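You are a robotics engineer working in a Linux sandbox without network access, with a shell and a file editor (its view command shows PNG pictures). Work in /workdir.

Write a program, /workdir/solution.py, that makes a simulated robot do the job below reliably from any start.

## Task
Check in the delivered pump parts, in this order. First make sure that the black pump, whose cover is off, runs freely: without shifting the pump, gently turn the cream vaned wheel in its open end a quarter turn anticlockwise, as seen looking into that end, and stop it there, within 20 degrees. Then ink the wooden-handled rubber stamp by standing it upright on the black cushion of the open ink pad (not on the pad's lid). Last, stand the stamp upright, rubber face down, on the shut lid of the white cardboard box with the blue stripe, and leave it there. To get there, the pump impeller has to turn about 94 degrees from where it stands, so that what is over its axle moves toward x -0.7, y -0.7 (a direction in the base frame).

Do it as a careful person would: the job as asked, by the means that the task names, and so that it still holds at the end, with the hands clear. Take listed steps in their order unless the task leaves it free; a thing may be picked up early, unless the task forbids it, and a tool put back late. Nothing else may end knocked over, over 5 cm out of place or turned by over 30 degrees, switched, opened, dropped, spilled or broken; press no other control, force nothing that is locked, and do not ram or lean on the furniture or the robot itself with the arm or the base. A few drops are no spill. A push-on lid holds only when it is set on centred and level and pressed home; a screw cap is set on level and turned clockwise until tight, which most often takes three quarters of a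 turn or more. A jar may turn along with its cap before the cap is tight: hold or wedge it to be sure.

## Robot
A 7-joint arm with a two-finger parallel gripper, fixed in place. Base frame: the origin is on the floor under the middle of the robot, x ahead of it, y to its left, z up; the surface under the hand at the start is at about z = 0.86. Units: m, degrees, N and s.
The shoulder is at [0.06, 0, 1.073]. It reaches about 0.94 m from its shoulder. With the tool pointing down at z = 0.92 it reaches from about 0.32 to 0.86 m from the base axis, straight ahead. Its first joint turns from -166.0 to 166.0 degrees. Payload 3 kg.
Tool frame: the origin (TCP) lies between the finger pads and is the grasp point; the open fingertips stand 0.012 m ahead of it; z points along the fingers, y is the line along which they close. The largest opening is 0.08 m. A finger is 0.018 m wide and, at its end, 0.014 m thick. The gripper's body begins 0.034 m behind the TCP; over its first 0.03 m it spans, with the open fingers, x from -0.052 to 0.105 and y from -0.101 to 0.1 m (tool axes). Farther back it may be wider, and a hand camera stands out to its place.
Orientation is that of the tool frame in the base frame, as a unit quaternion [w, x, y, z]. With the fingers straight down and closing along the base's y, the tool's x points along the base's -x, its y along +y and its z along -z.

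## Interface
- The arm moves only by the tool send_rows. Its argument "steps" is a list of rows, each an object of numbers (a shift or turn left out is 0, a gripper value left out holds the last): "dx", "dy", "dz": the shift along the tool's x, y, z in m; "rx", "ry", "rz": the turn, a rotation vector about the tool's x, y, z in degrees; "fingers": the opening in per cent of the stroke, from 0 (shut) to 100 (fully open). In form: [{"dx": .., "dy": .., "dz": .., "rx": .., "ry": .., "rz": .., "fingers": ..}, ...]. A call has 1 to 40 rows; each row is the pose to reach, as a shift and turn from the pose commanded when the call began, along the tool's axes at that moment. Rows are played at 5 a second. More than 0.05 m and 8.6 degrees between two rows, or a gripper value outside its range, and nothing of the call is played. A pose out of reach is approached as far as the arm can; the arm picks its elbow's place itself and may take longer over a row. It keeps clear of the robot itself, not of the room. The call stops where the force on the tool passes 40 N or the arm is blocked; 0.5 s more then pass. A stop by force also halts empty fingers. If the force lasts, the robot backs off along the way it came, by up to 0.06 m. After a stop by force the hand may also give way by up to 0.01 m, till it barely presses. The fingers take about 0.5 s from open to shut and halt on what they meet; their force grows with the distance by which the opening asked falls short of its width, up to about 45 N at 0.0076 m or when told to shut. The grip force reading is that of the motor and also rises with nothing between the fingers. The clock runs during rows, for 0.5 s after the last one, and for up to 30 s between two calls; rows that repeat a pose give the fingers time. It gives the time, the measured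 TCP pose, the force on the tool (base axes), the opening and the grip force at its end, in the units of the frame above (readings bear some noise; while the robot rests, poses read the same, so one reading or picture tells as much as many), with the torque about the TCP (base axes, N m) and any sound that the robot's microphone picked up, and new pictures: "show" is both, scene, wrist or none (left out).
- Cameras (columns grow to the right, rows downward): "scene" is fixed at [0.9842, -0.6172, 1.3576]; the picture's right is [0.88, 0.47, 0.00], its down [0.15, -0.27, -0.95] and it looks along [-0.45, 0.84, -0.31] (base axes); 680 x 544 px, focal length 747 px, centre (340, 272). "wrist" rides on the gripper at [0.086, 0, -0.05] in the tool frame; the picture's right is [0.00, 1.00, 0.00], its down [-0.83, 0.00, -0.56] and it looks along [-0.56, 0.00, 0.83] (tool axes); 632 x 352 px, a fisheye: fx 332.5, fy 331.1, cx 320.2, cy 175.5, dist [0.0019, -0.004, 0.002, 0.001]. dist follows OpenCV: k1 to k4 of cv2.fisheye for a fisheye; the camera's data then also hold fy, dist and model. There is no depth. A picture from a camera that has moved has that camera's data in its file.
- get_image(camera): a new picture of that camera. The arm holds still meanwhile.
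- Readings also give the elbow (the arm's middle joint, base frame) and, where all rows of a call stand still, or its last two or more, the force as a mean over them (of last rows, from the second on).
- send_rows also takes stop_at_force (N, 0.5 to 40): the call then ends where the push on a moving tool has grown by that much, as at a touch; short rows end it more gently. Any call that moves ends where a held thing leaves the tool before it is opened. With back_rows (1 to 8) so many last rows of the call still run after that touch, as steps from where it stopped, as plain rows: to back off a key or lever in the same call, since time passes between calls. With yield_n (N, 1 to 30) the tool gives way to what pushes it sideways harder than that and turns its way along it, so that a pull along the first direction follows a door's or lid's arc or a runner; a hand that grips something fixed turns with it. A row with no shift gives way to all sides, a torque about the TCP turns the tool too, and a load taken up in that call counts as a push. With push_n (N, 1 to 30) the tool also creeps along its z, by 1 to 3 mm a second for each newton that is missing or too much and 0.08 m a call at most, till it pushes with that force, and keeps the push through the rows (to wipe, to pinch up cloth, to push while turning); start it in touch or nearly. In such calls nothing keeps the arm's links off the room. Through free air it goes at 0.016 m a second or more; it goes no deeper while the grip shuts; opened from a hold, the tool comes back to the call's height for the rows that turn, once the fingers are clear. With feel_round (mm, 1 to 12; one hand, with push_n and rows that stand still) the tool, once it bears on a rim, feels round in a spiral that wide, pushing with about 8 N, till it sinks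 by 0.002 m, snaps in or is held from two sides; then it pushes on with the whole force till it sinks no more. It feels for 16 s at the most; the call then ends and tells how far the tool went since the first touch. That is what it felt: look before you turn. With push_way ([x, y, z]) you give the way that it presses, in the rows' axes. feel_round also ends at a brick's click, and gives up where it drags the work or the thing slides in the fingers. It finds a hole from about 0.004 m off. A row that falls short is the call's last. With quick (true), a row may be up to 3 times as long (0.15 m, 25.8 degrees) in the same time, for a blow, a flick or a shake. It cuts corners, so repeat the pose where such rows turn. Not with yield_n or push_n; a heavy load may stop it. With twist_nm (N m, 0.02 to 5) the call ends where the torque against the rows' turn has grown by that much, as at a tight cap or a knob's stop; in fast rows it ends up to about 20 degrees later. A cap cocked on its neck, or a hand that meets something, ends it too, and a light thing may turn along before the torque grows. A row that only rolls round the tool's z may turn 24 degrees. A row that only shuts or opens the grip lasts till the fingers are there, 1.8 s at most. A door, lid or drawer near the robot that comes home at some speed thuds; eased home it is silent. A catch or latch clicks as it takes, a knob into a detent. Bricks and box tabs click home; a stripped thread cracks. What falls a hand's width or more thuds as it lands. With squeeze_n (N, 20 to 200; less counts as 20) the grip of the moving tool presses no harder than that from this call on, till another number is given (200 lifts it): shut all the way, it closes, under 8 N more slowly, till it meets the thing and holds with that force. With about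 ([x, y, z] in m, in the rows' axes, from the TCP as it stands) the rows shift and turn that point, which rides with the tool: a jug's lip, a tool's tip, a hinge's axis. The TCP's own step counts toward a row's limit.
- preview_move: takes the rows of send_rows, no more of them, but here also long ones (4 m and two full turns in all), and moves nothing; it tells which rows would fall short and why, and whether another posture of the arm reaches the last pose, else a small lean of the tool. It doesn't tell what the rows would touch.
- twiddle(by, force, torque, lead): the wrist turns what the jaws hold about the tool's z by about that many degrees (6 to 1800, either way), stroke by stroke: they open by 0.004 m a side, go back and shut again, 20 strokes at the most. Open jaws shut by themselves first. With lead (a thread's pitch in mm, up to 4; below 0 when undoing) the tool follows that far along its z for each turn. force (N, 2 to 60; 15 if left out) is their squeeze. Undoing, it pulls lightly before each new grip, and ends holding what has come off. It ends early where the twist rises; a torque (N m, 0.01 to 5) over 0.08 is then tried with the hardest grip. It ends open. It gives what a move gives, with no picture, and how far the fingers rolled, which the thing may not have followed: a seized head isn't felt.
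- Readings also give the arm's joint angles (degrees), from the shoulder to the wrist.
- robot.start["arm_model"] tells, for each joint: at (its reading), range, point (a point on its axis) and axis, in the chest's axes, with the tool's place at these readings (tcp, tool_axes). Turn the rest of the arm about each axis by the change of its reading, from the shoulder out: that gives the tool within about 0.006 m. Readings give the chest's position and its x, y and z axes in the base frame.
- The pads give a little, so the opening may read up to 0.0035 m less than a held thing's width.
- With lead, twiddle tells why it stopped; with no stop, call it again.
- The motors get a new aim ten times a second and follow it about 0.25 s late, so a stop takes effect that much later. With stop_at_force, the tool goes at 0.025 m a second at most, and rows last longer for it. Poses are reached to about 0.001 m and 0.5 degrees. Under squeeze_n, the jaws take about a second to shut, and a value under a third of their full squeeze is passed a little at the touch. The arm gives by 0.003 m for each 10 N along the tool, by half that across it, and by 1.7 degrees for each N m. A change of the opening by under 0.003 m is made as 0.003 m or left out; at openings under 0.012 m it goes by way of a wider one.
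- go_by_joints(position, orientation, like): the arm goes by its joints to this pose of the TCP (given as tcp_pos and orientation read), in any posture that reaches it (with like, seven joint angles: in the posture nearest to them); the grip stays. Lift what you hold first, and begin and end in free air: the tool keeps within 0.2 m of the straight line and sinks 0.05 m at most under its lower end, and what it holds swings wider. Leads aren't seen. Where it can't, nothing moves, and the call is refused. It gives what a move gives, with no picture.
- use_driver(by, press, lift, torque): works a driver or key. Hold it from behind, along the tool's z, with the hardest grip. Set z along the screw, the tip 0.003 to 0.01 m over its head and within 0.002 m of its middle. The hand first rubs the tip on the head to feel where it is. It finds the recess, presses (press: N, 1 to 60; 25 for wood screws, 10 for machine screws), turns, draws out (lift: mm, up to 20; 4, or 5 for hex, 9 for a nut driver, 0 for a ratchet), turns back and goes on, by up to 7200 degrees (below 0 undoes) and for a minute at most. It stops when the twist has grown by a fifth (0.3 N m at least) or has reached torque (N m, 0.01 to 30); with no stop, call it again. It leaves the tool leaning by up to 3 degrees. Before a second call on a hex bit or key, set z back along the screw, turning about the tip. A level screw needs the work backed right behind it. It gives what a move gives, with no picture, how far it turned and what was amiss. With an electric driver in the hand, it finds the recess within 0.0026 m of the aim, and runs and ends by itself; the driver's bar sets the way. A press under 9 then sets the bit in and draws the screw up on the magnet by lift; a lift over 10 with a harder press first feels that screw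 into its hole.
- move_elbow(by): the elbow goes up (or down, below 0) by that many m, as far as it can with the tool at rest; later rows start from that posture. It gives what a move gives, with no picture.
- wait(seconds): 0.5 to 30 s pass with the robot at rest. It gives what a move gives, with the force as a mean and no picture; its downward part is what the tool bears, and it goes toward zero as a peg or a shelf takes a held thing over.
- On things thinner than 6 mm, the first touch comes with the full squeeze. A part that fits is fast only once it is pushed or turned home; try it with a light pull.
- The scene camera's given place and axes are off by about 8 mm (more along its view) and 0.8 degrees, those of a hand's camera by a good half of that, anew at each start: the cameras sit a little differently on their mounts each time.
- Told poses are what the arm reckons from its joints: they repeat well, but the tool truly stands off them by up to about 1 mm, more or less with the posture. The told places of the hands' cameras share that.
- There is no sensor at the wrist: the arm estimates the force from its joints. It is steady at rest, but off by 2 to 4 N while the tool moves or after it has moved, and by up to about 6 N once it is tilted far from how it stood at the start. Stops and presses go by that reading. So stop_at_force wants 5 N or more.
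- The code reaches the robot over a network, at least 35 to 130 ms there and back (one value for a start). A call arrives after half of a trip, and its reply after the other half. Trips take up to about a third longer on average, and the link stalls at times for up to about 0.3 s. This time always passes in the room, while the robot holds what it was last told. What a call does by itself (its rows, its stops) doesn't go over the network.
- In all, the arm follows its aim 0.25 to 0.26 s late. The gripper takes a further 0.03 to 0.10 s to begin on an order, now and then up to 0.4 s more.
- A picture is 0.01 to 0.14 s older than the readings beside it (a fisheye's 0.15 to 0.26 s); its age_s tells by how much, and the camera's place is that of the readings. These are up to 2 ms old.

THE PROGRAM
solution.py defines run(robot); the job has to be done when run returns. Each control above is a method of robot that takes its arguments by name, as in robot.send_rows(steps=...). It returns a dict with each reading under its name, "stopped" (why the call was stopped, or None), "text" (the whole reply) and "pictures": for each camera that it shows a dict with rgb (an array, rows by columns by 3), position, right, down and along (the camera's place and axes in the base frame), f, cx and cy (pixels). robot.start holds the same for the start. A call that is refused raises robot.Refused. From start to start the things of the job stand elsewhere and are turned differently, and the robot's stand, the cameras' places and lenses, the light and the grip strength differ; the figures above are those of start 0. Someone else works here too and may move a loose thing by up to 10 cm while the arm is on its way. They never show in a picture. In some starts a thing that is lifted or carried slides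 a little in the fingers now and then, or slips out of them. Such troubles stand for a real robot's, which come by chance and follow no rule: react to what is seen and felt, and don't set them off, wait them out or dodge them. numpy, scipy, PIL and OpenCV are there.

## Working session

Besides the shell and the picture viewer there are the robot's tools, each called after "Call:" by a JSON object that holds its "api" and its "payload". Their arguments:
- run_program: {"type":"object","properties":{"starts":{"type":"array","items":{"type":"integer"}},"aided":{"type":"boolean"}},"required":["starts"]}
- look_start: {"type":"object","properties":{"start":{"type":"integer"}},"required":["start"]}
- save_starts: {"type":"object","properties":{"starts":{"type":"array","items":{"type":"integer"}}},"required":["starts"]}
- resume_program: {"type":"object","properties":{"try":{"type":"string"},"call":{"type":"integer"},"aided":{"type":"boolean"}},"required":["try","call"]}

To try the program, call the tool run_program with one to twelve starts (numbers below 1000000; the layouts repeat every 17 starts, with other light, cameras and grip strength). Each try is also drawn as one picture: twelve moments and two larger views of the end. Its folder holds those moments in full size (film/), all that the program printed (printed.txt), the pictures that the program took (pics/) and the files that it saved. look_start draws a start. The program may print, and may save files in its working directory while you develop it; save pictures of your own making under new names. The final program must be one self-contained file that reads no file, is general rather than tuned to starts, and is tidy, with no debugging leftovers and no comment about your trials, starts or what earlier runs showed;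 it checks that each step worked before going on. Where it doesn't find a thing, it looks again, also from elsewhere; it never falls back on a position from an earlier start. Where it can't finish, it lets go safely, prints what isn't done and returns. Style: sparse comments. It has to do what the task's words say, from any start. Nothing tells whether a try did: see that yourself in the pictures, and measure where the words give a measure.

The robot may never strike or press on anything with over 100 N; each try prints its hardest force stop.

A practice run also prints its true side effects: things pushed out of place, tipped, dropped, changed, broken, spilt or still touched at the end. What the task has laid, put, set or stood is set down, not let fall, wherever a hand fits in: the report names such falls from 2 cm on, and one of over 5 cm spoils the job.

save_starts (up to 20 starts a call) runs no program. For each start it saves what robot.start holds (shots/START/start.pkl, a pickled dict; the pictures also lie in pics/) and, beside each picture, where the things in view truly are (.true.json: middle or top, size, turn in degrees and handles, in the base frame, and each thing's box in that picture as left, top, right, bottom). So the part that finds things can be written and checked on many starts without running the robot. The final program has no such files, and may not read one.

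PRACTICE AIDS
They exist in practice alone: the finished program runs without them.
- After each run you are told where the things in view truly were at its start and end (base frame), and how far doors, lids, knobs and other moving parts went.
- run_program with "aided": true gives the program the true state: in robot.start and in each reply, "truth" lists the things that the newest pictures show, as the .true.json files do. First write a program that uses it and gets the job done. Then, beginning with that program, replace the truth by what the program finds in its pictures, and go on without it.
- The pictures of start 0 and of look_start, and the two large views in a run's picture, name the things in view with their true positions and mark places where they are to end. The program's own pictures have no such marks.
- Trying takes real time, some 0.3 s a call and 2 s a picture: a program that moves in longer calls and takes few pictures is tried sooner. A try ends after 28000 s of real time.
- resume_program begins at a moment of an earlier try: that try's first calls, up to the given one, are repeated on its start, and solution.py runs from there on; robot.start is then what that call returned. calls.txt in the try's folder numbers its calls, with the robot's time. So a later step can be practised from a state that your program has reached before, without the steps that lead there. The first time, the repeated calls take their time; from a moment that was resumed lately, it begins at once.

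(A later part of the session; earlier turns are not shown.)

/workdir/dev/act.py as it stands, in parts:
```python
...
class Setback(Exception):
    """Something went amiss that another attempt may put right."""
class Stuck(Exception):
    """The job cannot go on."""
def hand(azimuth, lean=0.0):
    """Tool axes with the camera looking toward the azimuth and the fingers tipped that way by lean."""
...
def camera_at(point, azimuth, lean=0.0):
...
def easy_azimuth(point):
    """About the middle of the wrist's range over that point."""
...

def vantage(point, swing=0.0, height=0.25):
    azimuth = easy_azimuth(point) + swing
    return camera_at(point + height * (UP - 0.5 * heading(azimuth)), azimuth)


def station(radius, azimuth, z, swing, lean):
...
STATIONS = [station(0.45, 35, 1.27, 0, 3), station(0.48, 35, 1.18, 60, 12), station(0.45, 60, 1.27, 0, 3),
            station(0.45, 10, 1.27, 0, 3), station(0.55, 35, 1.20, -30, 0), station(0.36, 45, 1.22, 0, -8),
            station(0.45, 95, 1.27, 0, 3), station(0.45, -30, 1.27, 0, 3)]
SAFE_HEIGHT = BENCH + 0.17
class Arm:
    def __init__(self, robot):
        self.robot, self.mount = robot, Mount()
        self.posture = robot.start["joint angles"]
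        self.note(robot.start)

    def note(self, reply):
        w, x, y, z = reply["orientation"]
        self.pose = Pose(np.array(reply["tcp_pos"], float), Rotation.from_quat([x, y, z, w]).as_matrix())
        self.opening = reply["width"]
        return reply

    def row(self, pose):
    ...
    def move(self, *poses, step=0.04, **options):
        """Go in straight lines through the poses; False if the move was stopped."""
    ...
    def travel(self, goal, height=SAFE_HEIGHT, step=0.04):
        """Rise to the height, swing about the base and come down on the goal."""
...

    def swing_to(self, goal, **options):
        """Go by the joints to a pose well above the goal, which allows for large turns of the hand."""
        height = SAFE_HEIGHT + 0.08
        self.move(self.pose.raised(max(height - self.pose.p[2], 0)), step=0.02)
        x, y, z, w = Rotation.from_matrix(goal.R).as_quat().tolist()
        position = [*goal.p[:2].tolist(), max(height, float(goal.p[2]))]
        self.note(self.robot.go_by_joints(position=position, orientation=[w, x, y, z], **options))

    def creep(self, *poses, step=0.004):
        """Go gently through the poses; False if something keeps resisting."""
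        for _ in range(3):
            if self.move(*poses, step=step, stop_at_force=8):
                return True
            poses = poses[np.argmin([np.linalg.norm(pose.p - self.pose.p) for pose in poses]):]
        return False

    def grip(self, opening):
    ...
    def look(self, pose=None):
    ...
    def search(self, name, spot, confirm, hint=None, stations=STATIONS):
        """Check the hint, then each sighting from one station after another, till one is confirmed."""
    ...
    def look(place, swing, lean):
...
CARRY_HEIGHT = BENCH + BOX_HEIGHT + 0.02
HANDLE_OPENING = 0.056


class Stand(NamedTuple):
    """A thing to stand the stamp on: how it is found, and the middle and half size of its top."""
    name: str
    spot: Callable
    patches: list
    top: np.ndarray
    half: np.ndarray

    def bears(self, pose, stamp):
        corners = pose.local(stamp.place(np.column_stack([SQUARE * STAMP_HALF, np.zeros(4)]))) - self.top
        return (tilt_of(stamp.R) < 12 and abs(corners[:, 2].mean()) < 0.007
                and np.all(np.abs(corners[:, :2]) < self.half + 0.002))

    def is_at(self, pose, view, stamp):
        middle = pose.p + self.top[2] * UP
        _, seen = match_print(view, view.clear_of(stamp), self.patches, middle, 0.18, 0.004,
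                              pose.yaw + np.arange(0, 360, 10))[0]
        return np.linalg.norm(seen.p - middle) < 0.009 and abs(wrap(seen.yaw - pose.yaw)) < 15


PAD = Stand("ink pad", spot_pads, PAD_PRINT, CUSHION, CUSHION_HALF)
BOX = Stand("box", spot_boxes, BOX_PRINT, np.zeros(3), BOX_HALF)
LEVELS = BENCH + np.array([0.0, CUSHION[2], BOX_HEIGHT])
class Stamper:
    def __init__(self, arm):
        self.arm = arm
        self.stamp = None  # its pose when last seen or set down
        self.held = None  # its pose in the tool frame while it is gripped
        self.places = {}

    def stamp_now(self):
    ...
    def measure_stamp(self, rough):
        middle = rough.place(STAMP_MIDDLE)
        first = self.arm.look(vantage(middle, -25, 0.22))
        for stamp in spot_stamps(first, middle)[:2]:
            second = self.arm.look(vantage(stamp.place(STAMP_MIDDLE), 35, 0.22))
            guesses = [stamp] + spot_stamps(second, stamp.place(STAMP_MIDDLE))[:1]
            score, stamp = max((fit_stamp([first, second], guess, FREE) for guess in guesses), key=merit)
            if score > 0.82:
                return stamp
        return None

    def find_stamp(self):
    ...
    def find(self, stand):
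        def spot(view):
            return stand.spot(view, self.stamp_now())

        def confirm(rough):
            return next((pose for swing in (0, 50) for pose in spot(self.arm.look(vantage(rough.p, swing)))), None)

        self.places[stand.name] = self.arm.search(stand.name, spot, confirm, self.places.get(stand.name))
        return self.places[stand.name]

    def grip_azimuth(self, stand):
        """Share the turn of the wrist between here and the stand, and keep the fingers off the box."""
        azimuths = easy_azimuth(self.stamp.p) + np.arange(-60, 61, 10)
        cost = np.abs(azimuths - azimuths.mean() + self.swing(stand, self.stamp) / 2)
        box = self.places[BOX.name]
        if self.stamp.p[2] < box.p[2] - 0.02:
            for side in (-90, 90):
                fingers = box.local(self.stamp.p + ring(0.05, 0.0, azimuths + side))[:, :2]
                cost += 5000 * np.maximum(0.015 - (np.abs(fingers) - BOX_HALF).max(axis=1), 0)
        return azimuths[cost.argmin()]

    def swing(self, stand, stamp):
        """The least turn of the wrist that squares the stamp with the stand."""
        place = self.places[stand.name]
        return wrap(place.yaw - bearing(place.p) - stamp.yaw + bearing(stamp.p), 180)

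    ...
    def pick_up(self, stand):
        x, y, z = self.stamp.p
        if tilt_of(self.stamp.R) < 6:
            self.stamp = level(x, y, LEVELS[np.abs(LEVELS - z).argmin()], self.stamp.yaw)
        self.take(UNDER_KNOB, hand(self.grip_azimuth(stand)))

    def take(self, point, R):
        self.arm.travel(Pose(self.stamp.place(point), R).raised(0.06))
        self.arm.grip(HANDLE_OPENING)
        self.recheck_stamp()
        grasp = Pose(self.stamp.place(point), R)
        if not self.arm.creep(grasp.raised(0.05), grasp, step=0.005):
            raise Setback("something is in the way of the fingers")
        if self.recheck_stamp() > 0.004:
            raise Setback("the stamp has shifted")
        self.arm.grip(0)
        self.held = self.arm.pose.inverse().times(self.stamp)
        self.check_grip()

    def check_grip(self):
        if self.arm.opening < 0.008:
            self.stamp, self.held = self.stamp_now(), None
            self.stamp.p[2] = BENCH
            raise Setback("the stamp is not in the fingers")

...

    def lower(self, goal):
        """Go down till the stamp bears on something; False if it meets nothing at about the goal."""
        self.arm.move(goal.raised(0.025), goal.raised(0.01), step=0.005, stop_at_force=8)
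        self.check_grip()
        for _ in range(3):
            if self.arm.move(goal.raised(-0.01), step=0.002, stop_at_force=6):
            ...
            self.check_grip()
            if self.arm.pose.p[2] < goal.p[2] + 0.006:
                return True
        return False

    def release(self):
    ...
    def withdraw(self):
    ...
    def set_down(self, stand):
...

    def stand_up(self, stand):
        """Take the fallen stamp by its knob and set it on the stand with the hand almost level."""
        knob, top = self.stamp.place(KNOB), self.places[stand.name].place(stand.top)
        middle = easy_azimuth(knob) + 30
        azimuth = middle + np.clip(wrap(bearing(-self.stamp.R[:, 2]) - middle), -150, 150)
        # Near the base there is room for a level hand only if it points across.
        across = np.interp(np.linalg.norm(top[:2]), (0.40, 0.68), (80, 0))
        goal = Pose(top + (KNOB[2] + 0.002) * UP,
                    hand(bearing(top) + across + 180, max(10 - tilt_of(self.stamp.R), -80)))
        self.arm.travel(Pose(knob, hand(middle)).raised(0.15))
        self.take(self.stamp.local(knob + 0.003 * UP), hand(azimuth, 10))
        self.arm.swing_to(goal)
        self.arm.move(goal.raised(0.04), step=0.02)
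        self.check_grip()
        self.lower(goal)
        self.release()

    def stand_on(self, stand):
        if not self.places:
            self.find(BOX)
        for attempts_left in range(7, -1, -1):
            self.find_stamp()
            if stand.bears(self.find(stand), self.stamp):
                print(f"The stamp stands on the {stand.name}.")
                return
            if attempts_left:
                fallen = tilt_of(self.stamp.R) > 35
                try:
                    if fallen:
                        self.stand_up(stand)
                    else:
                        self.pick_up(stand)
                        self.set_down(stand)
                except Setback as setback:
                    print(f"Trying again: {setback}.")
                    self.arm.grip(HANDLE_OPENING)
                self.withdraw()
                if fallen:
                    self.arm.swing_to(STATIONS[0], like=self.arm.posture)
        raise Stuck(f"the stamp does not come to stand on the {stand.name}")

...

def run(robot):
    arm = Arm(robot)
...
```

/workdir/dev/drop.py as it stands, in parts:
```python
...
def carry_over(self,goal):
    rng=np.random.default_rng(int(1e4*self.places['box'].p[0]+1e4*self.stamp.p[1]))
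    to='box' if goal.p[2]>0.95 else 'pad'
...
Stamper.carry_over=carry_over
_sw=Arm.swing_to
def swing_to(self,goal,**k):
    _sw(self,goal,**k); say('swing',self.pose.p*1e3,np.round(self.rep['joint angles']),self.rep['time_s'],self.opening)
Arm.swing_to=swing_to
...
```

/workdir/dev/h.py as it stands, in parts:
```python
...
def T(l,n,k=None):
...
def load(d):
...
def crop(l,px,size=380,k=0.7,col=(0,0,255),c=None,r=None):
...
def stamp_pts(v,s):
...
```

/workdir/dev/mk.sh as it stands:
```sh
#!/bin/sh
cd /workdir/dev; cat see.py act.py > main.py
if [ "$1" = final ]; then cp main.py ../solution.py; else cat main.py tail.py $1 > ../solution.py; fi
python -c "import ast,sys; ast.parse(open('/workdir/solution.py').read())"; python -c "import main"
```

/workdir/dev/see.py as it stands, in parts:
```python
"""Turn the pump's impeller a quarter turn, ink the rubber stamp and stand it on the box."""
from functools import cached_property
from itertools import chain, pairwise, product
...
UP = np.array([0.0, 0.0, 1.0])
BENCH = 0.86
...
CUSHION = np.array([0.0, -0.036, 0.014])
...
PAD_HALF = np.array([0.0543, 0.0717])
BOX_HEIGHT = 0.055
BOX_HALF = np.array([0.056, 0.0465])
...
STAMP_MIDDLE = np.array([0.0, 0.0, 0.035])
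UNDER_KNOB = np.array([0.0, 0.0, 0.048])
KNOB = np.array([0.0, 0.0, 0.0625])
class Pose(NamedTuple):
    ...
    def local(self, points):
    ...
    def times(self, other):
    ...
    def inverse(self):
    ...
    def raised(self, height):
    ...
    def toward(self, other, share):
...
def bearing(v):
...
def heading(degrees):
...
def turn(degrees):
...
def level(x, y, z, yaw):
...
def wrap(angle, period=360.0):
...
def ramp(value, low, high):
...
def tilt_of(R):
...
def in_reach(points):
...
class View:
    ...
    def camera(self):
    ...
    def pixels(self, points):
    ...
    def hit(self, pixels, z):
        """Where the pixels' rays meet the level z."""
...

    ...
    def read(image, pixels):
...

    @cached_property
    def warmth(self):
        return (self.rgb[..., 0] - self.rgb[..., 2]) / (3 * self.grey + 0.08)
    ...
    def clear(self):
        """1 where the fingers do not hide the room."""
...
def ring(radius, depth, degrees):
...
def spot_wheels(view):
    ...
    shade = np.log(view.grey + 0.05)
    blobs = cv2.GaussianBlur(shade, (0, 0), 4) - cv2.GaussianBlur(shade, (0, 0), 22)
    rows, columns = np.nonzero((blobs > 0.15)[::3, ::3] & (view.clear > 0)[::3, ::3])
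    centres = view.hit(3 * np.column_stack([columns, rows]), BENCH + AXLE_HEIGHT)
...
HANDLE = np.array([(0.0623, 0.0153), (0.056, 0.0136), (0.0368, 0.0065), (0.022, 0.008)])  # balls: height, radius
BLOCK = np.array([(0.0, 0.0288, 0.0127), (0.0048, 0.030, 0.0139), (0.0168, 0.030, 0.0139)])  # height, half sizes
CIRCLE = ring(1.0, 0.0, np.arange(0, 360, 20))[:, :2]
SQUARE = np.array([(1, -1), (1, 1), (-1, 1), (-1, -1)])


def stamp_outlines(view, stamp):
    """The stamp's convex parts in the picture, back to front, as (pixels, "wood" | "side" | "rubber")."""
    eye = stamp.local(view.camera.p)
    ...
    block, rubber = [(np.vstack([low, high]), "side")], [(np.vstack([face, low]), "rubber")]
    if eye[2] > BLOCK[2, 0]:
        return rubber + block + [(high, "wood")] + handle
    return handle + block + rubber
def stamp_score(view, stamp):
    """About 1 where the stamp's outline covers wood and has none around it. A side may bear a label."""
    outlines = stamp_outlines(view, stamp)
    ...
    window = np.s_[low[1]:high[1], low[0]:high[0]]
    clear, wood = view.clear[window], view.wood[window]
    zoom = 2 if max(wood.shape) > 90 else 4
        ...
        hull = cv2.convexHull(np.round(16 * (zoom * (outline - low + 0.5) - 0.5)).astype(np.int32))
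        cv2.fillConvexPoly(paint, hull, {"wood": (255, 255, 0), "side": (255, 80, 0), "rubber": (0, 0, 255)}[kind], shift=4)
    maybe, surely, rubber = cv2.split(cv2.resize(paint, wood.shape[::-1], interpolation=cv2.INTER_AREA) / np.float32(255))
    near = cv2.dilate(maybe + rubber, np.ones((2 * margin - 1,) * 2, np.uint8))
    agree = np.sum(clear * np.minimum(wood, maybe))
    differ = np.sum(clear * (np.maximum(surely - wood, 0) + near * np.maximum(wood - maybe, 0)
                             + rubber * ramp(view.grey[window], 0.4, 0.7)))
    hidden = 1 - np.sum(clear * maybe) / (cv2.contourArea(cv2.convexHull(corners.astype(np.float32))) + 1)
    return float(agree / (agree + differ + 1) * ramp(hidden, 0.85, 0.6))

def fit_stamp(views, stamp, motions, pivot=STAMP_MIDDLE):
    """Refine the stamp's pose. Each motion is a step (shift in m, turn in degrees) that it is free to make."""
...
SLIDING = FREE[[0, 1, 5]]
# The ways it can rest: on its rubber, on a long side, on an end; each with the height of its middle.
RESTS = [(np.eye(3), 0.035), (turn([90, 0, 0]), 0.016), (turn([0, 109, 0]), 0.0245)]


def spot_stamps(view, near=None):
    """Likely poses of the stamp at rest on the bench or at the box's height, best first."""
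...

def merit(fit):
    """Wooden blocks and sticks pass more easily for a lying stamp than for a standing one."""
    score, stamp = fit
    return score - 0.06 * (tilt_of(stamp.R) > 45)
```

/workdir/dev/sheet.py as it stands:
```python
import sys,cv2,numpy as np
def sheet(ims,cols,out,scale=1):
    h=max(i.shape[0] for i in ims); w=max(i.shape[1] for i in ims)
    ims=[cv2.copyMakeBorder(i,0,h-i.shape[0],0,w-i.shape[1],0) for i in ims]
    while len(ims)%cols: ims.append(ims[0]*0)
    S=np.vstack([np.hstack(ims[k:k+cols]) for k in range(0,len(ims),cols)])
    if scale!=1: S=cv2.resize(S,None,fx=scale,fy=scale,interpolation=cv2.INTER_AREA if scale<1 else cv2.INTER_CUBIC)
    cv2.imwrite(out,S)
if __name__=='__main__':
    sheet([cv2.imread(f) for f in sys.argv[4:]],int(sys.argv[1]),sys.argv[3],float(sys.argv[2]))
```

View /workdir/v/a.png

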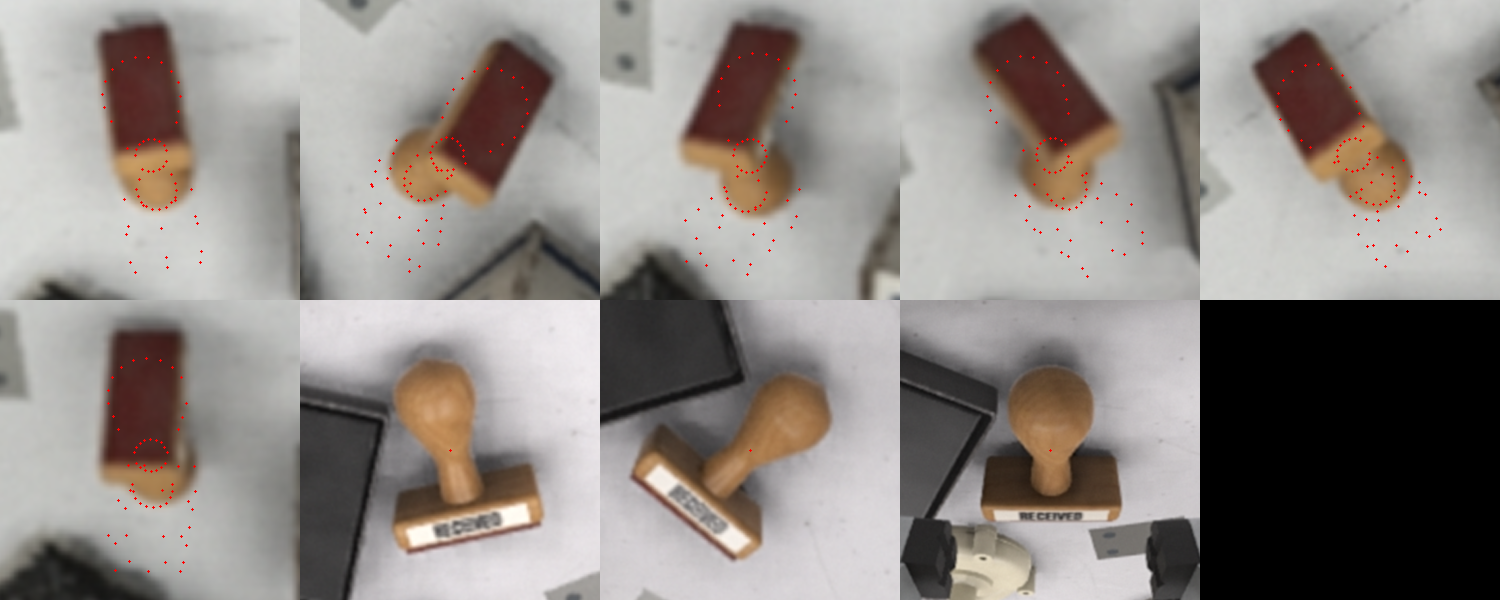

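```bash
cd /workdir/dev && python - <<'E'
s=open('see.py').read()
a=s.index('    @cached_property\n    def wood'); b=s.index('    @cached_property\n    def clear(')
s=s[:a]+'''    def tinted(self, least, hues):
        """1 where the colour is warm enough and its hue, from 0 (red) to 1 (yellow), lies in the range."""
        red, green, blue = np.moveaxis(self.rgb, 2, 0)
        hue = (green - blue) / np.maximum(red - blue, 0.02)
        strength = (red - blue) / (1.5 * self.grey + 0.6)
        inside = ramp(hue - hues[0], -0.065, 0.065) * ramp(hues[1] - hue, -0.06, 0.06)
        return (ramp(strength / least, 0.7, 1.3) * inside).astype(np.float32)

    @cached_property
    def wood(self):
        return self.tinted(0.115, (0.215, 0.74))

    @cached_property
    def rubber(self):
        return self.tinted(0.07, (-0.3, 0.215))

'''+s[b:]
s=s.replace("BLOCK = np.array([(0.0, 0.0288","BLOCK = np.array([(0.003, 0.0288")
s=s.replace('''SQUARE = np.array([(1, -1), (1, 1), (-1, 1), (-1, -1)])
''','''SQUARE = np.array([(1, -1), (1, 1), (-1, 1), (-1, -1)])
LABEL = np.array([(x, 0.0139, z) for x in (-0.025, 0.025) for z in (0.006, 0.0155)])
# How each part is painted: may be wood, must be wood, is rubber.
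PAINTS = {"wood": (255, 255, 0), "side": (255, 110, 0), "label": (255, 0, 0), "rubber": (0, 0, 255)}
''')
s=s.replace('''as (pixels, "wood" | "side" | "rubber")."""''','''as (pixels, kind)."""''')
s=s.replace('''    if eye[2] > BLOCK[2, 0]:
''','''    if abs(eye[1]) > LABEL[0, 1]:
        block.append((view.pixels(stamp.place(LABEL * [1, np.sign(eye[1]), 1])), "label"))
    if eye[2] > BLOCK[2, 0]:
''')
s=s.replace('''About 1 where the stamp's outline covers wood and has none around it. A side may bear a label.''','''About 1 where the stamp's outline covers wood and red rubber and has no wood around it.''')
s=s.replace('''{"wood": (255, 255, 0), "side": (255, 80, 0), "rubber": (0, 0, 255)}[kind]''','PAINTS[kind]')
s=s.replace("clear, wood = view.clear[window], view.wood[window]","clear, wood, red = view.clear[window], view.wood[window], view.rubber[window]")
s=s.replace('''    maybe, surely, rubber = cv2.split(cv2.resize(paint, wood.shape[::-1], interpolation=cv2.INTER_AREA) / np.float32(255))
''','''    paint = cv2.resize(paint, wood.shape[::-1], interpolation=cv2.INTER_AREA) / np.float32(255)
    maybe, surely, rubber = cv2.split(paint)
''')
s=s.replace("agree = np.sum(clear * np.minimum(wood, maybe))","agree = np.sum(clear * (np.minimum(wood, maybe) + np.minimum(red, rubber)))")
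s=s.replace("+ rubber * ramp(view.grey[window], 0.4, 0.7)))\n    hidden = 1 - np.sum(clear * maybe) / (cv2.contourArea(cv2.convexHull(corners.astype(np.float32))) + 1)\n",
 "+ np.maximum(rubber - red, 0)))\n    hull_area = cv2.contourArea(cv2.convexHull(corners.astype(np.float32)))\n    hidden = 1 - np.sum(clear * (maybe + rubber)) / (hull_area + 1)\n")
a=s.index('def spot_stamps'); b=s.index('def merit')
s=s[:a]+'''def blobs(view, colour, near):
    """The middles, in pixels, of the patches of that colour that are about as large as the stamp."""
    solid = cv2.morphologyEx((colour * view.clear > 0.5).astype(np.uint8), cv2.MORPH_CLOSE, np.ones((3, 3)))
    _, _, stats, centres = cv2.connectedComponentsWithStats(solid)
    for area, centre in zip(stats[1:, cv2.CC_STAT_AREA], centres[1:]):
        rough = view.hit(centre, BENCH + 0.05)
        size = area * (np.linalg.norm(rough - view.camera.p) / view.focal[0]) ** 2
        if in_reach(rough) and 0.0004 < size < 0.006 and (near is None or np.linalg.norm((rough - near)[:2]) < 0.2):
            yield centre


def spot_stamps(view, near=None):
    """Likely poses of the stamp at rest on the bench or at the box's height, best first."""
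    fits = []
    for colour, point, rests in ((view.wood, STAMP_MIDDLE, RESTS), (view.rubber, np.zeros(3), RESTS[1:])):
        for centre in blobs(view, colour, near):
            guesses = []
            for floor, (R, height) in product((BENCH + 0.005, BENCH + BOX_HEIGHT), rests):
                place = view.hit(centre, floor + height + R[2] @ (point - STAMP_MIDDLE))
                poses = [Pose(place - spin @ point, spin) for spin in turn(np.outer(range(0, 360, 20), UP)) @ R]
                guesses.append(max(poses, key=lambda pose: stamp_score(view, pose)))
            fits.append(max((fit_stamp([view], pose, SLIDING) for pose in guesses), key=merit))
    return [pose for score, pose in sorted(fits, key=merit, reverse=True) if score > 0.72]


'''+s[b:]
s=s.replace("blobs = cv2.GaussianBlur(shade","spots = cv2.GaussianBlur(shade").replace("(blobs > 0.15)","(spots > 0.15)")
s=s.replace("turn([0, 109, 0])","turn([0, 108, 0])")
open('see.py','w').write(s)
E
./mk.sh; cat > t8.py <<'E'
from h import *
import os
from multiprocessing import Pool
def job(d):
    L,V,m=load(d); out=[]; seen=[]
    for k,(l,v) in enumerate(zip(L,V)):
        t=T(l,'rubber stamp')
        if t is None or l['tag'] not in('<genexpr>','measure_stamp'): continue
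        key=np.r_[l['p'],t['centre']]
        if any(np.linalg.norm(key-o)<0.02 for o in seen): continue
        seen.append(key)
        t0=time.process_time(); ss=spot_stamps(v); dt=time.process_time()-t0
        c=np.array(t['centre']); tr=[];fa=[]
        for s in ss:
            e=np.linalg.norm(s.place([0,0,0.039])-c); (tr if e<0.02 and abs(tilt_of(s.R)-t['tilt'])<25 else fa).append((round(stamp_score(v,s),2),round(tilt_of(s.R))))
        out.append((d,k,l['tag'][:4],t['tilt'],round(float(np.linalg.norm(c-v.camera.p)),2),tr[:1],fa[:2],round(dt,1)))
    return out
if __name__=='__main__':
    ds=sys.argv[1:]
    with Pool(2) as p: R=sum(p.map(job,ds,1),[])
    up=[r for r in R if r[3]<10]
    print('upright',len(up),'min',sorted(r[5][0][0] for r in up if r[5])[:8],'missed',[r for r in up if not r[5]])
    for r in R:
        if r[3]>=10: print(r)
    print('false',sorted((r[6][0]+r[:3] for r in R if r[6]),reverse=True)[:8]); print('time',np.percentile([r[7] for r in R],[50,100]))
E
OMP_NUM_THREADS=1 timeout 570 python t8.py 013_start0 013_start7 013_start1 012_start15 012_start20 012_start21 011_start12 011_start11 007_start6
```

```text
upright 85 min [0.87, 0.88, 0.89, 0.89, 0.89, 0.9, 0.9, 0.9] missed [('013_start0', 7, '<gen', 0, 0.39, [], [(0.97, 108), (0.8, 90)], 2.1), ('013_start7', 2, '<gen', 0, 0.3, [], [(0.73, 108)], 1.1), ('013_start1', 2, '<gen', 0, 0.31, [], [(0.73, 108)], 1.1), ('013_start1', 22, '<gen', 0, 0.27, [], [(0.73, 108)], 1.1), ('012_start15', 13, '<gen', 0, 0.28, [], [], 1.0), ('012_start15', 27, '<gen', 0, 0.34, [], [], 1.2), ('012_start20', 13, '<gen', 0, 0.3, [], [], 1.1), ('012_start20', 27, '<gen', 0, 0.41, [], [], 1.2), ('012_start21', 27, '<gen', 0, 0.33, [], [], 1.1), ('007_start6', 22, '<gen', 3, 0.1, [], [(0.79, 108), (0.76, 90)],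 1.6), ('007_start6', 29, '<gen', 3, 0.1, [], [(0.85, 0)], 1.6), ('007_start6', 31, '<gen', 3, 0.1, [], [(0.87, 108)], 0.3), ('007_start6', 33, '<gen', 1, 0.1, [], [(0.77, 0), (0.72, 108)], 2.5)]
('013_start0', 11, 'meas', 89, 0.25, [], [], 0.7)
('013_start0', 12, '<gen', 89, 0.53, [(0.89, 90)], [(0.83, 108), (0.76, 90)], 2.0)
('013_start0', 13, 'meas', 89, 0.26, [(0.91, 90)], [(0.84, 0), (0.77, 108)], 2.3)
('013_start0', 14, 'meas', 89, 0.26, [(0.9, 90)], [], 1.7)
('013_start0', 15, 'meas', 89, 0.3, [], [(0.73, 0)], 0.6)
('013_start0', 17, '<gen', 89, 0.39, [], [(0.89, 108)], 0.3)
('013_start0', 18, '<gen', 89, 0.6, [(0.9, 90)], [(0.8, 108)], 1.4)
('013_start0', 19, 'meas', 89, 0.33, [], [(0.72, 0)], 0.6)
('013_start0', 22, '<gen', 89, 0.53, [(0.87, 90)], [(0.89, 108), (0.78, 90)], 1.6)
('013_start0', 25, '<gen', 89, 0.3, [(0.89, 90)], [(0.97, 108), (0.8, 90)], 1.6)
('013_start0', 75, '<gen', 89, 0.44, [(0.9, 90)], [(0.78, 108), (0.78, 90)], 2.9)
('013_start0', 79, '<gen', 89, 0.56, [(0.9, 90)], [(0.86, 108), (0.79, 90)], 1.4)
('013_start0', 83, '<gen', 89, 0.76, [], [(0.88, 108)], 0.4)
('013_start0', 84, '<gen', 89, 0.67, [(0.87, 90)], [(0.77, 90)], 1.1)
('013_start7', 11, 'meas', 108, 0.36, [], [(0.86, 108), (0.79, 108)], 2.4)
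('013_start7', 12, '<gen', 108, 0.54, [(0.75, 108)], [(0.84, 0), (0.81, 108)], 3.0)
('013_start7', 13, 'meas', 108, 0.38, [], [], 0.6)
('013_start7', 14, 'meas', 108, 0.38, [], [(0.73, 0)], 0.7)
('013_start7', 15, 'meas', 108, 0.49, [(0.86, 108)], [(0.73, 0)], 1.7)
('013_start7', 16, '<gen', 108, 0.43, [(0.8, 108)], [(0.89, 108)], 1.4)
('013_start7', 17, '<gen', 108, 0.57, [(0.79, 108)], [(0.77, 108), (0.75, 90)], 2.5)
('013_start7', 18, '<gen', 108, 0.6, [(0.77, 108)], [(0.89, 108), (0.73, 0)], 1.9)
('013_start7', 19, '<gen', 108, 0.42, [(0.81, 108)], [(0.77, 108), (0.77, 90)], 2.7)
('013_start7', 22, '<gen', 108, 0.57, [(0.74, 108)], [(0.85, 108), (0.85, 90)], 2.3)
('013_start7', 23, 'meas', 108, 0.48, [], [(0.96, 108)], 0.4)
('013_start7', 26, '<gen', 108, 0.71, [(0.87, 108)], [(0.85, 108)], 1.3)
('013_start7', 27, '<gen', 108, 0.78, [], [(0.8, 90), (0.77, 90)], 1.0)
('013_start1', 11, 'meas', 89, 0.27, [(0.89, 90)], [(0.88, 108), (0.75, 90)], 1.8)
('013_start1', 12, 'meas', 89, 0.25, [(0.95, 90)], [(0.89, 108)], 1.3)
('013_start1', 13, '<gen', 89, 0.3, [(0.88, 90)], [(0.87, 90), (0.84, 90)], 2.5)
('013_start1', 26, 'meas', 110, 0.23, [], [(0.87, 108), (0.83, 90)], 2.7)
('013_start1', 27, '<gen', 110, 0.47, [], [(0.81, 0), (0.82, 108)], 2.8)
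('013_start1', 28, 'meas', 110, 0.5, [], [], 0.7)
('013_start1', 29, 'meas', 110, 0.25, [(0.78, 90)], [(0.85, 108), (0.82, 90)], 3.1)
('013_start1', 30, 'meas', 110, 0.24, [], [(1.0, 108)], 1.6)
('013_start1', 31, '<gen', 110, 0.32, [], [(0.73, 108)], 1.0)
('007_start6', 28, '<gen', 12, 0.1, [], [], 0.0)
false [(1.0, 108, '013_start1', 30, 'meas'), (1.0, 108, '013_start1', 4, 'meas'), (1.0, 108, '012_start21', 23, 'meas'), (1.0, 108, '012_start15', 23, 'meas'), (0.99, 108, '011_start12', 14, 'meas'), (0.99, 108, '011_start11', 14, 'meas'), (0.98, 108, '013_start0', 4, 'meas'), (0.98, 90, '012_start21', 18, '<gen')]
time [1.8 3.4]
```

```bash
cd /workdir/dev && python - <<'E'
s=open('see.py').read()
a=s.index("    near = cv2.dilate(maybe + rubber"); b=s.index("    hull_area =")
s=s[:a]+'''    reach = np.ones((2 * margin - 1,) * 2, np.uint8)
    agree = np.sum(clear * (np.minimum(wood, maybe) + np.minimum(red, rubber)))
    lacking = np.maximum(surely - wood, 0) + np.maximum(rubber - red - wood, 0)
    excess = (cv2.dilate(maybe + rubber, reach) * np.maximum(wood - maybe - rubber / 2, 0)
              + cv2.dilate(rubber, reach) * np.maximum(red - maybe - rubber, 0))
    differ = np.sum(clear * (lacking + excess))
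'''+s[b:]
open('see.py','w').write(s)
E
./mk.sh; cat > t9.py <<'E'
from h import *
ims=[]
def tp(t):
    c=np.array(t['centre']); u=np.array(t['handles'][0])-c
    R=turn(bearing(u)*UP)@turn([0,t['tilt'],0]); return Pose(c-R@[0,0,0.039],R)
for d,ks in (('013_start1',(26,29,30)),('013_start7',(12,16,19))):
    L,V,m=load(d)
    for k in ks:
        t=T(L[k],'rubber stamp'); s=tp(t); sc,f=fit_stamp([V[k]],s,SLIDING)
        print(d,k,t['centre'],'%.2f %.2f'%(stamp_score(V[k],s),sc),(f.p-s.p)*1e3)
        c=np.array(t['centre']); px=V[k].pixels(c); r=0.06*332/np.linalg.norm(c-V[k].camera.p)
        ims.append(crop(L[k],stamp_pts(V[k],f)[::2],c=px,r=r,size=300,col=(0,255,0)))
        w=dict(pic=dict(rgb=(np.dstack([V[k].rubber,V[k].wood,V[k].wood])*255).astype(np.uint8)))
        ims.append(crop(w,stamp_pts(V[k],f)[::2],c=px,r=r,size=300,col=(0,255,0)))
sheet(ims,6,'/workdir/v/a.png')
E
python t9.py
```

```text
013_start1 26 [0.304, 0.407, 0.883] 0.42 0.44 [1.47 0.77 0.  ]
013_start1 29 [0.304, 0.407, 0.883] 0.72 0.74 [ 0.82 -1.2   0.  ]
013_start1 30 [0.304, 0.407, 0.883] 0.49 0.53 [0.26 9.39 0.  ]
013_start7 12 [0.524, 0.429, 0.882] 0.77 0.90 [-3.58 -3.79  0.  ]
013_start7 16 [0.524, 0.429, 0.882] 0.85 0.92 [-0.49 -3.12  0.  ]
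013_start7 19 [0.524, 0.429, 0.882] 0.81 0.93 [-3.03 -1.89  0.  ]
```

View /workdir/v/a.png

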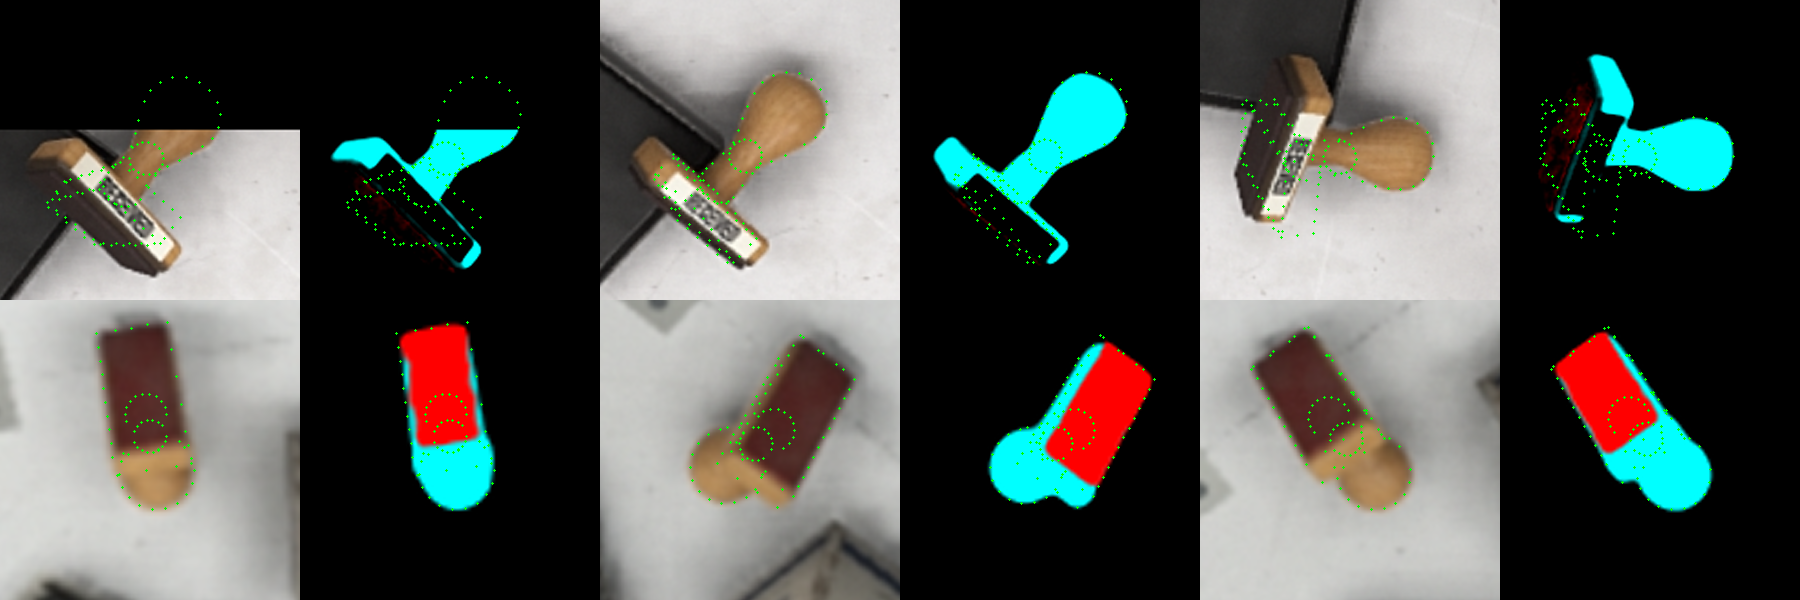

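```bash
cd /workdir/dev && python - <<'E'
s=open('see.py').read(); o=open('see_old.py').read()
a=s.index('    def tinted'); b=s.index('    @cached_property\n    def clear(')
s=s[:a]+o[o.index('    @cached_property\n    def wood'):o.index('    @cached_property\n    def clear(')]+s[b:]
a=s.index("    reach = np.ones((2 * margin"); b=s.index("    return float(agree")
s=s[:a]+'''    near = cv2.dilate(maybe + rubber, np.ones((2 * margin - 1,) * 2, np.uint8))
    agree = np.sum(clear * np.minimum(wood, maybe))
    differ = np.sum(clear * (np.maximum(surely - wood, 0) + near * np.maximum(wood - maybe, 0)
                             + rubber * ramp(view.grey[window], 0.4, 0.7)))
    hidden = 1 - np.sum(clear * maybe) / (cv2.contourArea(cv2.convexHull(corners.astype(np.float32))) + 1)
'''+s[b:]
s=s.replace("clear, wood, red = view.clear[window], view.wood[window], view.rubber[window]","clear, wood = view.clear[window], view.wood[window]")
s=s.replace("covers wood and red rubber and has no wood around it.","covers wood and has none around it.")
a=s.index('def blobs'); b=s.index('def merit')
s=s[:a]+o[o.index('def spot_stamps'):o.index('def merit')].replace('> 0.16','> 0.2')+s[b:]
s=s.replace('''def merit(fit):''','''def has_fallen(stamp):
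    return tilt_of(stamp.R) > 35


def merit(fit):''').replace("(tilt_of(stamp.R) > 45)","has_fallen(stamp)")
open('see.py','w').write(s)

s=open('act.py').read()
s=s.replace('''def vantage(point, swing=0.0, height=0.25):
    azimuth = easy_azimuth(point) + swing
    return camera_at(point + height * (UP - 0.5 * heading(azimuth)), azimuth)
''','''def vantage(point, swing=0.0, height=0.25, slant=0.5):
    """A pose from which the camera sees the point; with no slant, from straight above."""
    azimuth = easy_azimuth(point) + swing
    return camera_at(point + height * (UP - slant * heading(azimuth)), azimuth, 45 * (slant - 0.5))
''')
s=s.replace('''            station(0.45, 95, 1.27, 0, 3), station(0.45, -30, 1.27, 0, 3)]''','''            station(0.58, 30, 1.25, 90, -22), station(0.58, 55, 1.25, 90, -22), station(0.45, 95, 1.27, 0, 3),
            station(0.45, -30, 1.27, 0, 3)]''')
a=s.index('    def swing_to'); b=s.index('    def creep')
s=s[:a]+'''    def swing_over(self, goal, posture):
        """Go by the joints to well above the goal, in about that posture; for large turns of the hand."""
        height = SAFE_HEIGHT + 0.08
        self.move(self.pose.raised(max(height - self.pose.p[2], 0)), step=0.02)
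        x, y, z, w = Rotation.from_matrix(goal.R).as_quat().tolist()
        self.note(self.robot.go_by_joints(position=[*goal.p[:2].tolist(), height], orientation=[w, x, y, z],
                                          like=list(posture)))

'''+s[b:]
s=s.replace('''        self.posture = robot.start["joint angles"]
''','').replace('''        self.opening = reply["width"]
''','''        self.opening, self.posture = reply["width"], reply["joint angles"]
''')
s=s.replace('''    """A thing to stand the stamp on: how it is found, and the middle and half size of its top."""''','''    """A thing to stand the stamp on: how it is found, its half size, and the middle and half size of its top."""''')
s=s.replace('''    patches: list
''','''    patches: list
    outline: np.ndarray
''')
s=s.replace("PAD_PRINT, CUSHION,","PAD_PRINT, PAD_HALF, CUSHION,").replace("BOX_PRINT, np.zeros(3)","BOX_PRINT, BOX_HALF, np.zeros(3)")
s=s.replace("self.places[stand.name] = self.arm.search(stand.name, spot, confirm, self.places.get(stand.name))","self.places[stand] = self.arm.search(stand.name, spot, confirm, self.places.get(stand))").replace("self.places[stand.name]","self.places[stand]")
s=s.replace("class Stand(NamedTuple):","@dataclass(eq=False)\nclass Stand:")
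s=s.replace('''        first = self.arm.look(vantage(middle, -25, 0.22))
''','''        sights = [(70, 0.28, 0.0), (70, 0.22, 0.45)] if has_fallen(rough) else [(-25, 0.22), (35, 0.22)]
        first = self.arm.look(vantage(middle, *sights[0]))
''').replace("vantage(stamp.place(STAMP_MIDDLE), 35, 0.22)","vantage(stamp.place(STAMP_MIDDLE), *sights[1])")
a=s.index('    def grip_azimuth'); b=s.index('    def swing(self')
s=s[:a]+'''    def grip_azimuth(self, point, best, leeway):
        """The azimuth nearest to the best one that keeps the fingers off the pad and the box."""
        azimuths = best + np.arange(-leeway, leeway + 1, 5)
        cost = np.abs(azimuths - best)
        for (stand, place), side in product(self.places.items(), (-90, 90)):
            if place.place(stand.top)[2] > point[2] - 0.012:
                fingers = place.local(point + ring(0.04, 0.0, azimuths + side))[:, :2]
                cost = cost + 5000 * np.maximum(0.02 - (np.abs(fingers) - stand.outline).max(axis=1), 0)
        return azimuths[cost.argmin()]

'''+s[b:]
s=s.replace('''        self.take(UNDER_KNOB, hand(self.grip_azimuth(stand)))

    def take(self, point, R):
        self.arm.travel(Pose(self.stamp.place(point), R).raised(0.06))
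        self.arm.grip(HANDLE_OPENING)
''','''        best = easy_azimuth(self.stamp.p) - self.swing(stand, self.stamp) / 2
        self.take(UNDER_KNOB, hand(self.grip_azimuth(self.stamp.place(UNDER_KNOB), best, 50)), HANDLE_OPENING)

    def take(self, point, R, opening):
        self.arm.travel(Pose(self.stamp.place(point), R).raised(0.06))
        self.arm.grip(opening)
''')
s=s.replace('''        self.held = self.arm.pose.inverse().times(self.stamp)
        self.check_grip()
''','''        self.held, self.pick_posture = self.arm.pose.inverse().times(self.stamp), self.arm.posture
        self.check_grip()
''').replace('''        self.places = {}
''','''        self.pick_posture = None
        self.places = {}
''')
s=s.replace('''            self.stamp, self.held = self.stamp_now(), None
            self.stamp.p[2] = BENCH
''','''            self.stamp, self.held = Pose(np.r_[self.arm.pose.p[:2], BENCH], RESTS[1][0]), None
''')
s=s.replace("def lower(self, goal):","def lower(self, goal, slack=0.006):").replace("goal.p[2] + 0.006:","goal.p[2] + slack:")
s=s.replace('''        self.arm.move(goal.raised(0.025), goal.raised(0.01), step=0.005''','''        self.arm.move(goal.raised(0.025), goal.raised(slack + 0.004), step=0.005''')
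a=s.index('    def stand_up'); b=s.index('def run(robot)')
s=s[:a]+'''    def stand_up(self, stand):
        """Take the fallen stamp by its knob and set it on the stand with the hand almost level."""
        knob, top = self.stamp.place(KNOB) + 0.003 * UP, self.places[stand].place(stand.top)
        middle = easy_azimuth(knob) + 30
        along = middle + np.clip(wrap(bearing(-self.stamp.R[:, 2]) - middle), -150, 150)
        # Near the base there is room for a level hand only if it points across.
        across = np.interp(np.linalg.norm(top[:2]), (0.40, 0.68), (80, 0))
        goal = Pose(top + KNOB, hand(bearing(top) + across + 180, max(10 - tilt_of(self.stamp.R), -80)))
        self.arm.travel(Pose(knob, hand(middle)).raised(0.15))
        self.take(self.stamp.local(knob), hand(self.grip_azimuth(knob, along, 35), 10), KNOB_OPENING)
        self.arm.swing_over(goal, LEVEL_POSTURE)
        self.arm.move(goal.raised(0.08), step=0.02)
        self.check_grip()
        if not self.lower(goal, 0.012):
            raise Setback(f"the stamp does not get down on the {stand.name}")
        self.release()

    def put_back(self):
        """Set a held stamp down as it was taken."""
        if self.held is not None and self.arm.opening > 0.008:
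            goal = self.stamp.times(self.held.inverse())
            self.arm.swing_over(goal, self.pick_posture)
            self.arm.move(goal.raised(0.06), step=0.02)
            self.arm.creep(goal.raised(0.01))
            self.arm.move(goal.raised(-0.01), step=0.002, stop_at_force=6)
        if self.held is not None:
            self.release()

    def bring_to(self, stand):
        fallen = has_fallen(self.stamp)
        try:
            if fallen:
                self.stand_up(stand)
            else:
                self.pick_up(stand)
                self.set_down(stand)
        except Setback as setback:
            print(f"Trying again: {setback}.")
            self.put_back()
        self.withdraw()
        if fallen:
            self.arm.swing_over(STATIONS[0], self.arm.robot.start["joint angles"])

    def stand_on(self, stand):
        if not self.places:
            self.find(BOX)
        for attempts_left in range(7, -1, -1):
            self.find_stamp()
            if stand.bears(self.find(stand), self.stamp):
                print(f"The stamp stands on the {stand.name}.")
                return
            if attempts_left:
                self.bring_to(stand)
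        raise Stuck(f"the stamp does not come to stand on the {stand.name}")

    def let_go(self):
        self.put_back()
        self.arm.move(self.arm.pose.raised(max(SAFE_HEIGHT + 0.05 - self.arm.pose.p[2], 0)), step=0.02)


'''+s[b:]
s=s.replace("HANDLE_OPENING = 0.056\n","HANDLE_OPENING = 0.056\nKNOB_OPENING = 0.044\nLEVEL_POSTURE = (30, 15, 0, 120, 0, 160, -175)\n")
s=s.replace("        self.arm.grip(HANDLE_OPENING)\n\n    def withdraw","        self.arm.grip(HANDLE_OPENING)\n\n    def withdraw")
open('act.py','w').write(s)
s=open('see.py').read()
s=s.replace("from functools import","from dataclasses import dataclass\nfrom functools import")
open('see.py','w').write(s)
d=open('drop.py').read().replace("places['box']","places[BOX]").replace("swing_to(self,goal,**k)","swing_to(self,goal,k)").replace("_sw(self,goal,**k)","_sw(self,goal,k)").replace("Arm.swing_to","Arm.swing_over")
open('drop.py','w').write(d)
E
cat > post.py <<'E'

def run(robot):
    arm=Arm(robot); 
    for r,b,z in [(0.40,30,.874),(0.43,34,.874),(0.46,16,.874),(0.53,45,.874),(0.57,10,.874),(0.6,16,.874),(0.65,17,.874),(0.72,45,.915),(0.8,44,.915)]:
        top=r*heading(b)+z*UP
        across = np.interp(r, (0.40, 0.68), (80, 0))
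        goal = Pose(top + KNOB, hand(b + across + 180,-80))
        try: arm.swing_over(goal,LEVEL_POSTURE)
        except robot.Refused as e: print(r,b,'refused',str(e)[:80]); continue
        rows=[arm.row(arm.pose.toward(goal.raised(-0.01),k/8)) for k in range(1,9)]
        print(r,b,np.round(arm.posture),np.round(arm.rep['elbow'],2),robot.preview_move(steps=rows)['text'][:170].replace('\n',' '))
E
./mk.sh post.py
```

```text
(no output)
```

Call:
{"api": "run_program", "payload": {"starts": [0], "aided": true}}

```text
start 0: the program ran to its end; ended at 40 s after 27 calls; force stops 0; side effects: none; picture: runs/014_start0/film.png
truly, at the start (base frame, m): pump impeller middle [0.243, 0.62, 0.918], turned to -3.9 degrees (shut 0.0, open 360.0); rubber stamp middle [0.686, 0.357, 0.899], turned -144.0 degrees; ink pad top [0.623, 0.186, 0.874], turned -176.0 degrees; taper plug box lid middle [0.566, 0.558, 0.914], turned to -0.0 degrees (shut 0.0, open 150.0); small wing nut middle [0.235, 0.577, 0.945], turned 45.0 degrees; small wing nut middle [0.28, 0.622, 0.954], turned 45.0 degrees; small wing nut middle [0.241, 0.583, 0.881], turned 45.0 degrees; ink pad middle [0.626, 0.15, 0.868], turned -176.0 degrees; lock washer box lid middle [0.463, 0.603, 0.903], turned to -0.0 degrees (shut 0.0, open 150.0); lock washer box middle [0.464, 0.604, 0.881], turned -55.0 degrees; small wing nut middle [0.286, 0.628, 0.89], turned 45.0 degrees; taper plug box middle [0.564, 0.556, 0.887], turned -46.0 degrees; cap screw box lid middle [0.514, 0.636, 0.915], turned to -0.0 degrees (shut 0.0, open 150.0); cap screw box middle [0.512, 0.635, 0.887], turned -48.0 degrees; pump head middle [0.734, 0.282, 0.886], turned -45.0 degrees
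truly, at the end (base frame, m): pump impeller middle [0.243, 0.62, 0.918], turned to -3.9 degrees (shut 0.0, open 360.0); rubber stamp middle [0.686, 0.357, 0.899], turned -144.0 degrees; ink pad top [0.623, 0.186, 0.874], turned -176.0 degrees; taper plug box lid middle [0.566, 0.558, 0.914], turned to -0.0 degrees (shut 0.0, open 150.0); cap screw box lid middle [0.514, 0.636, 0.915], turned to -0.0 degrees (shut 0.0, open 150.0); taper plug box middle [0.564, 0.556, 0.887], turned -46.0 degrees; lock washer box lid middle [0.463, 0.603, 0.903], turned to -0.0 degrees (shut 0.0, open 150.0); cap screw box middle [0.512, 0.635, 0.887], turned -48.0 degrees; clamp arm middle [0.704, 0.602, 0.894], turned to -0.0 degrees (shut 0.0, open 90.0); rusty cup brush middle [0.569, 0.709, 0.898], turned -155.0 degrees; stripping disc middle [0.637, 0.676, 0.905], turned -46.0 degrees; lock washer box middle [0.464, 0.604, 0.881], turned -55.0 degrees; old file handle middle [0.688, 0.654, 0.878], turned -44.0 degrees; clamp lever middle [0.699, 0.601, 0.869], turned to -0.0 degrees (shut 0.0, open 40.0); wool polishing bonnet middle [0.73, 0.745, 0.938], turned -46.0 degrees; toggle clamp middle [0.745, 0.631, 0.882], turned -55.0 degrees
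truly, parts that move: pump impeller turns from 0 (shut) to 360 (open) degrees: -3.9 at the start, -3.9 to -3.9 on the way, -3.9 at the end; taper plug box lid turns from 0 (shut) to 150 (open) degrees: -0 at the start, -0 to -0 on the way, -0 at the end; lock washer box lid turns from 0 (shut) to 150 (open) degrees: -0 at the start, -0 to -0 on the way, -0 at the end; cap screw box lid turns from 0 (shut) to 150 (open) degrees: -0 at the start, -0 to -0 on the way, -0 at the end; button slides from 0 (shut) to 2 (open) mm: -0 at the start, -0 to -0 on the way, -0 at the end; clamp arm turns from 0 (shut) to 90 (open) degrees: -0 at the start, -0 to -0 on the way, -0 at the end; clamp lever turns from 0 (shut) to 40 (open) degrees: -0 at the start, -0 to -0 on the way, -0 at the end
0.4 30 [-32. -27.  29. 154.  74. 110.  42.] [0.  0.1 1.4] every row is in reach
0.43 34 [-26. -28.  30. 155.  83. 103.  46.] [-0.   0.1  1.4] every row is in reach
0.46 16 [-32. -26.  19. 156.  87.  91.  48.] [0.  0.1 1.4] every row is in reach
0.53 45 [ -55.   70.   90.  136. -140.   -9. -117.] [ 0.3 -0.2  1.2] every row is in reach
0.57 10 [-98.  55. 110. 139. 141.   4. -13.] [ 0.1 -0.2  1.3] every row is in reach
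0.6 16 [ -83.   81.   94.  138. -149.   18. -110.] [ 0.2 -0.3  1.1] would fall short: row 6, 7, 8 (row 6: joint 2, 5 at its end (1 is at the shoulder); short by 0.011 m and 0.0 degrees; another posture of the arm reaches the last pose)
0.65 17 [ -75.   82.   96.  137. -155.   38. -101.] [ 0.2 -0.3  1.1] would fall short: row 4, 5, 6, 7, 8 (row 4: joint 2, 5 at its end (1 is at the shoulder); short by 0.024 m and 1.0 degrees; no clear posture reaches the last pose from he
0.72 45 [ -31.   76.   94.  124. -157.   48.  -93.] [ 0.4 -0.1  1.2] would fall short: row 4, 5, 6, 7, 8 (row 4: joint 5 at its end (1 is at the shoulder); short by 0.017 m and 0.0 degrees; no clear posture reaches the last pose from here;
0.8 44 [ -20.   72.   88.  105. -156.   40.  -91.] [ 0.4 -0.   1.2] would fall short: row 5, 6, 7, 8 (row 5: joint 5 at its end (1 is at the shoulder); short by 0.019 m and 1.0 degrees; no clear posture reaches the last pose from here; it
```

```bash
cd /workdir/dev && cat > post.py <<'E'

def run(robot):
    arm=Arm(robot); 
    for r,b,z in [(0.42,34,.874),(0.53,45,.874),(0.57,10,.874),(0.65,17,.874),(0.72,45,.915),(0.8,44,.915)]:
      for across in (50,65,80):
        top=r*heading(b)+z*UP
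        goal = Pose(top + KNOB, hand(b + across + 180,-80))
        try: arm.swing_over(goal,(b-40,10,20,125,85,110,45))
        except robot.Refused as e: print(r,b,across,'refused',str(e)[:40]); continue
        rows=[arm.row(arm.pose.toward(goal.raised(-0.01),k/8)) for k in range(1,9)]
        print(r,b,across,np.round(arm.posture),robot.preview_move(steps=rows)['text'][:70].replace('\n',' '))
E
./mk.sh post.py
```

```text
(no output)
```

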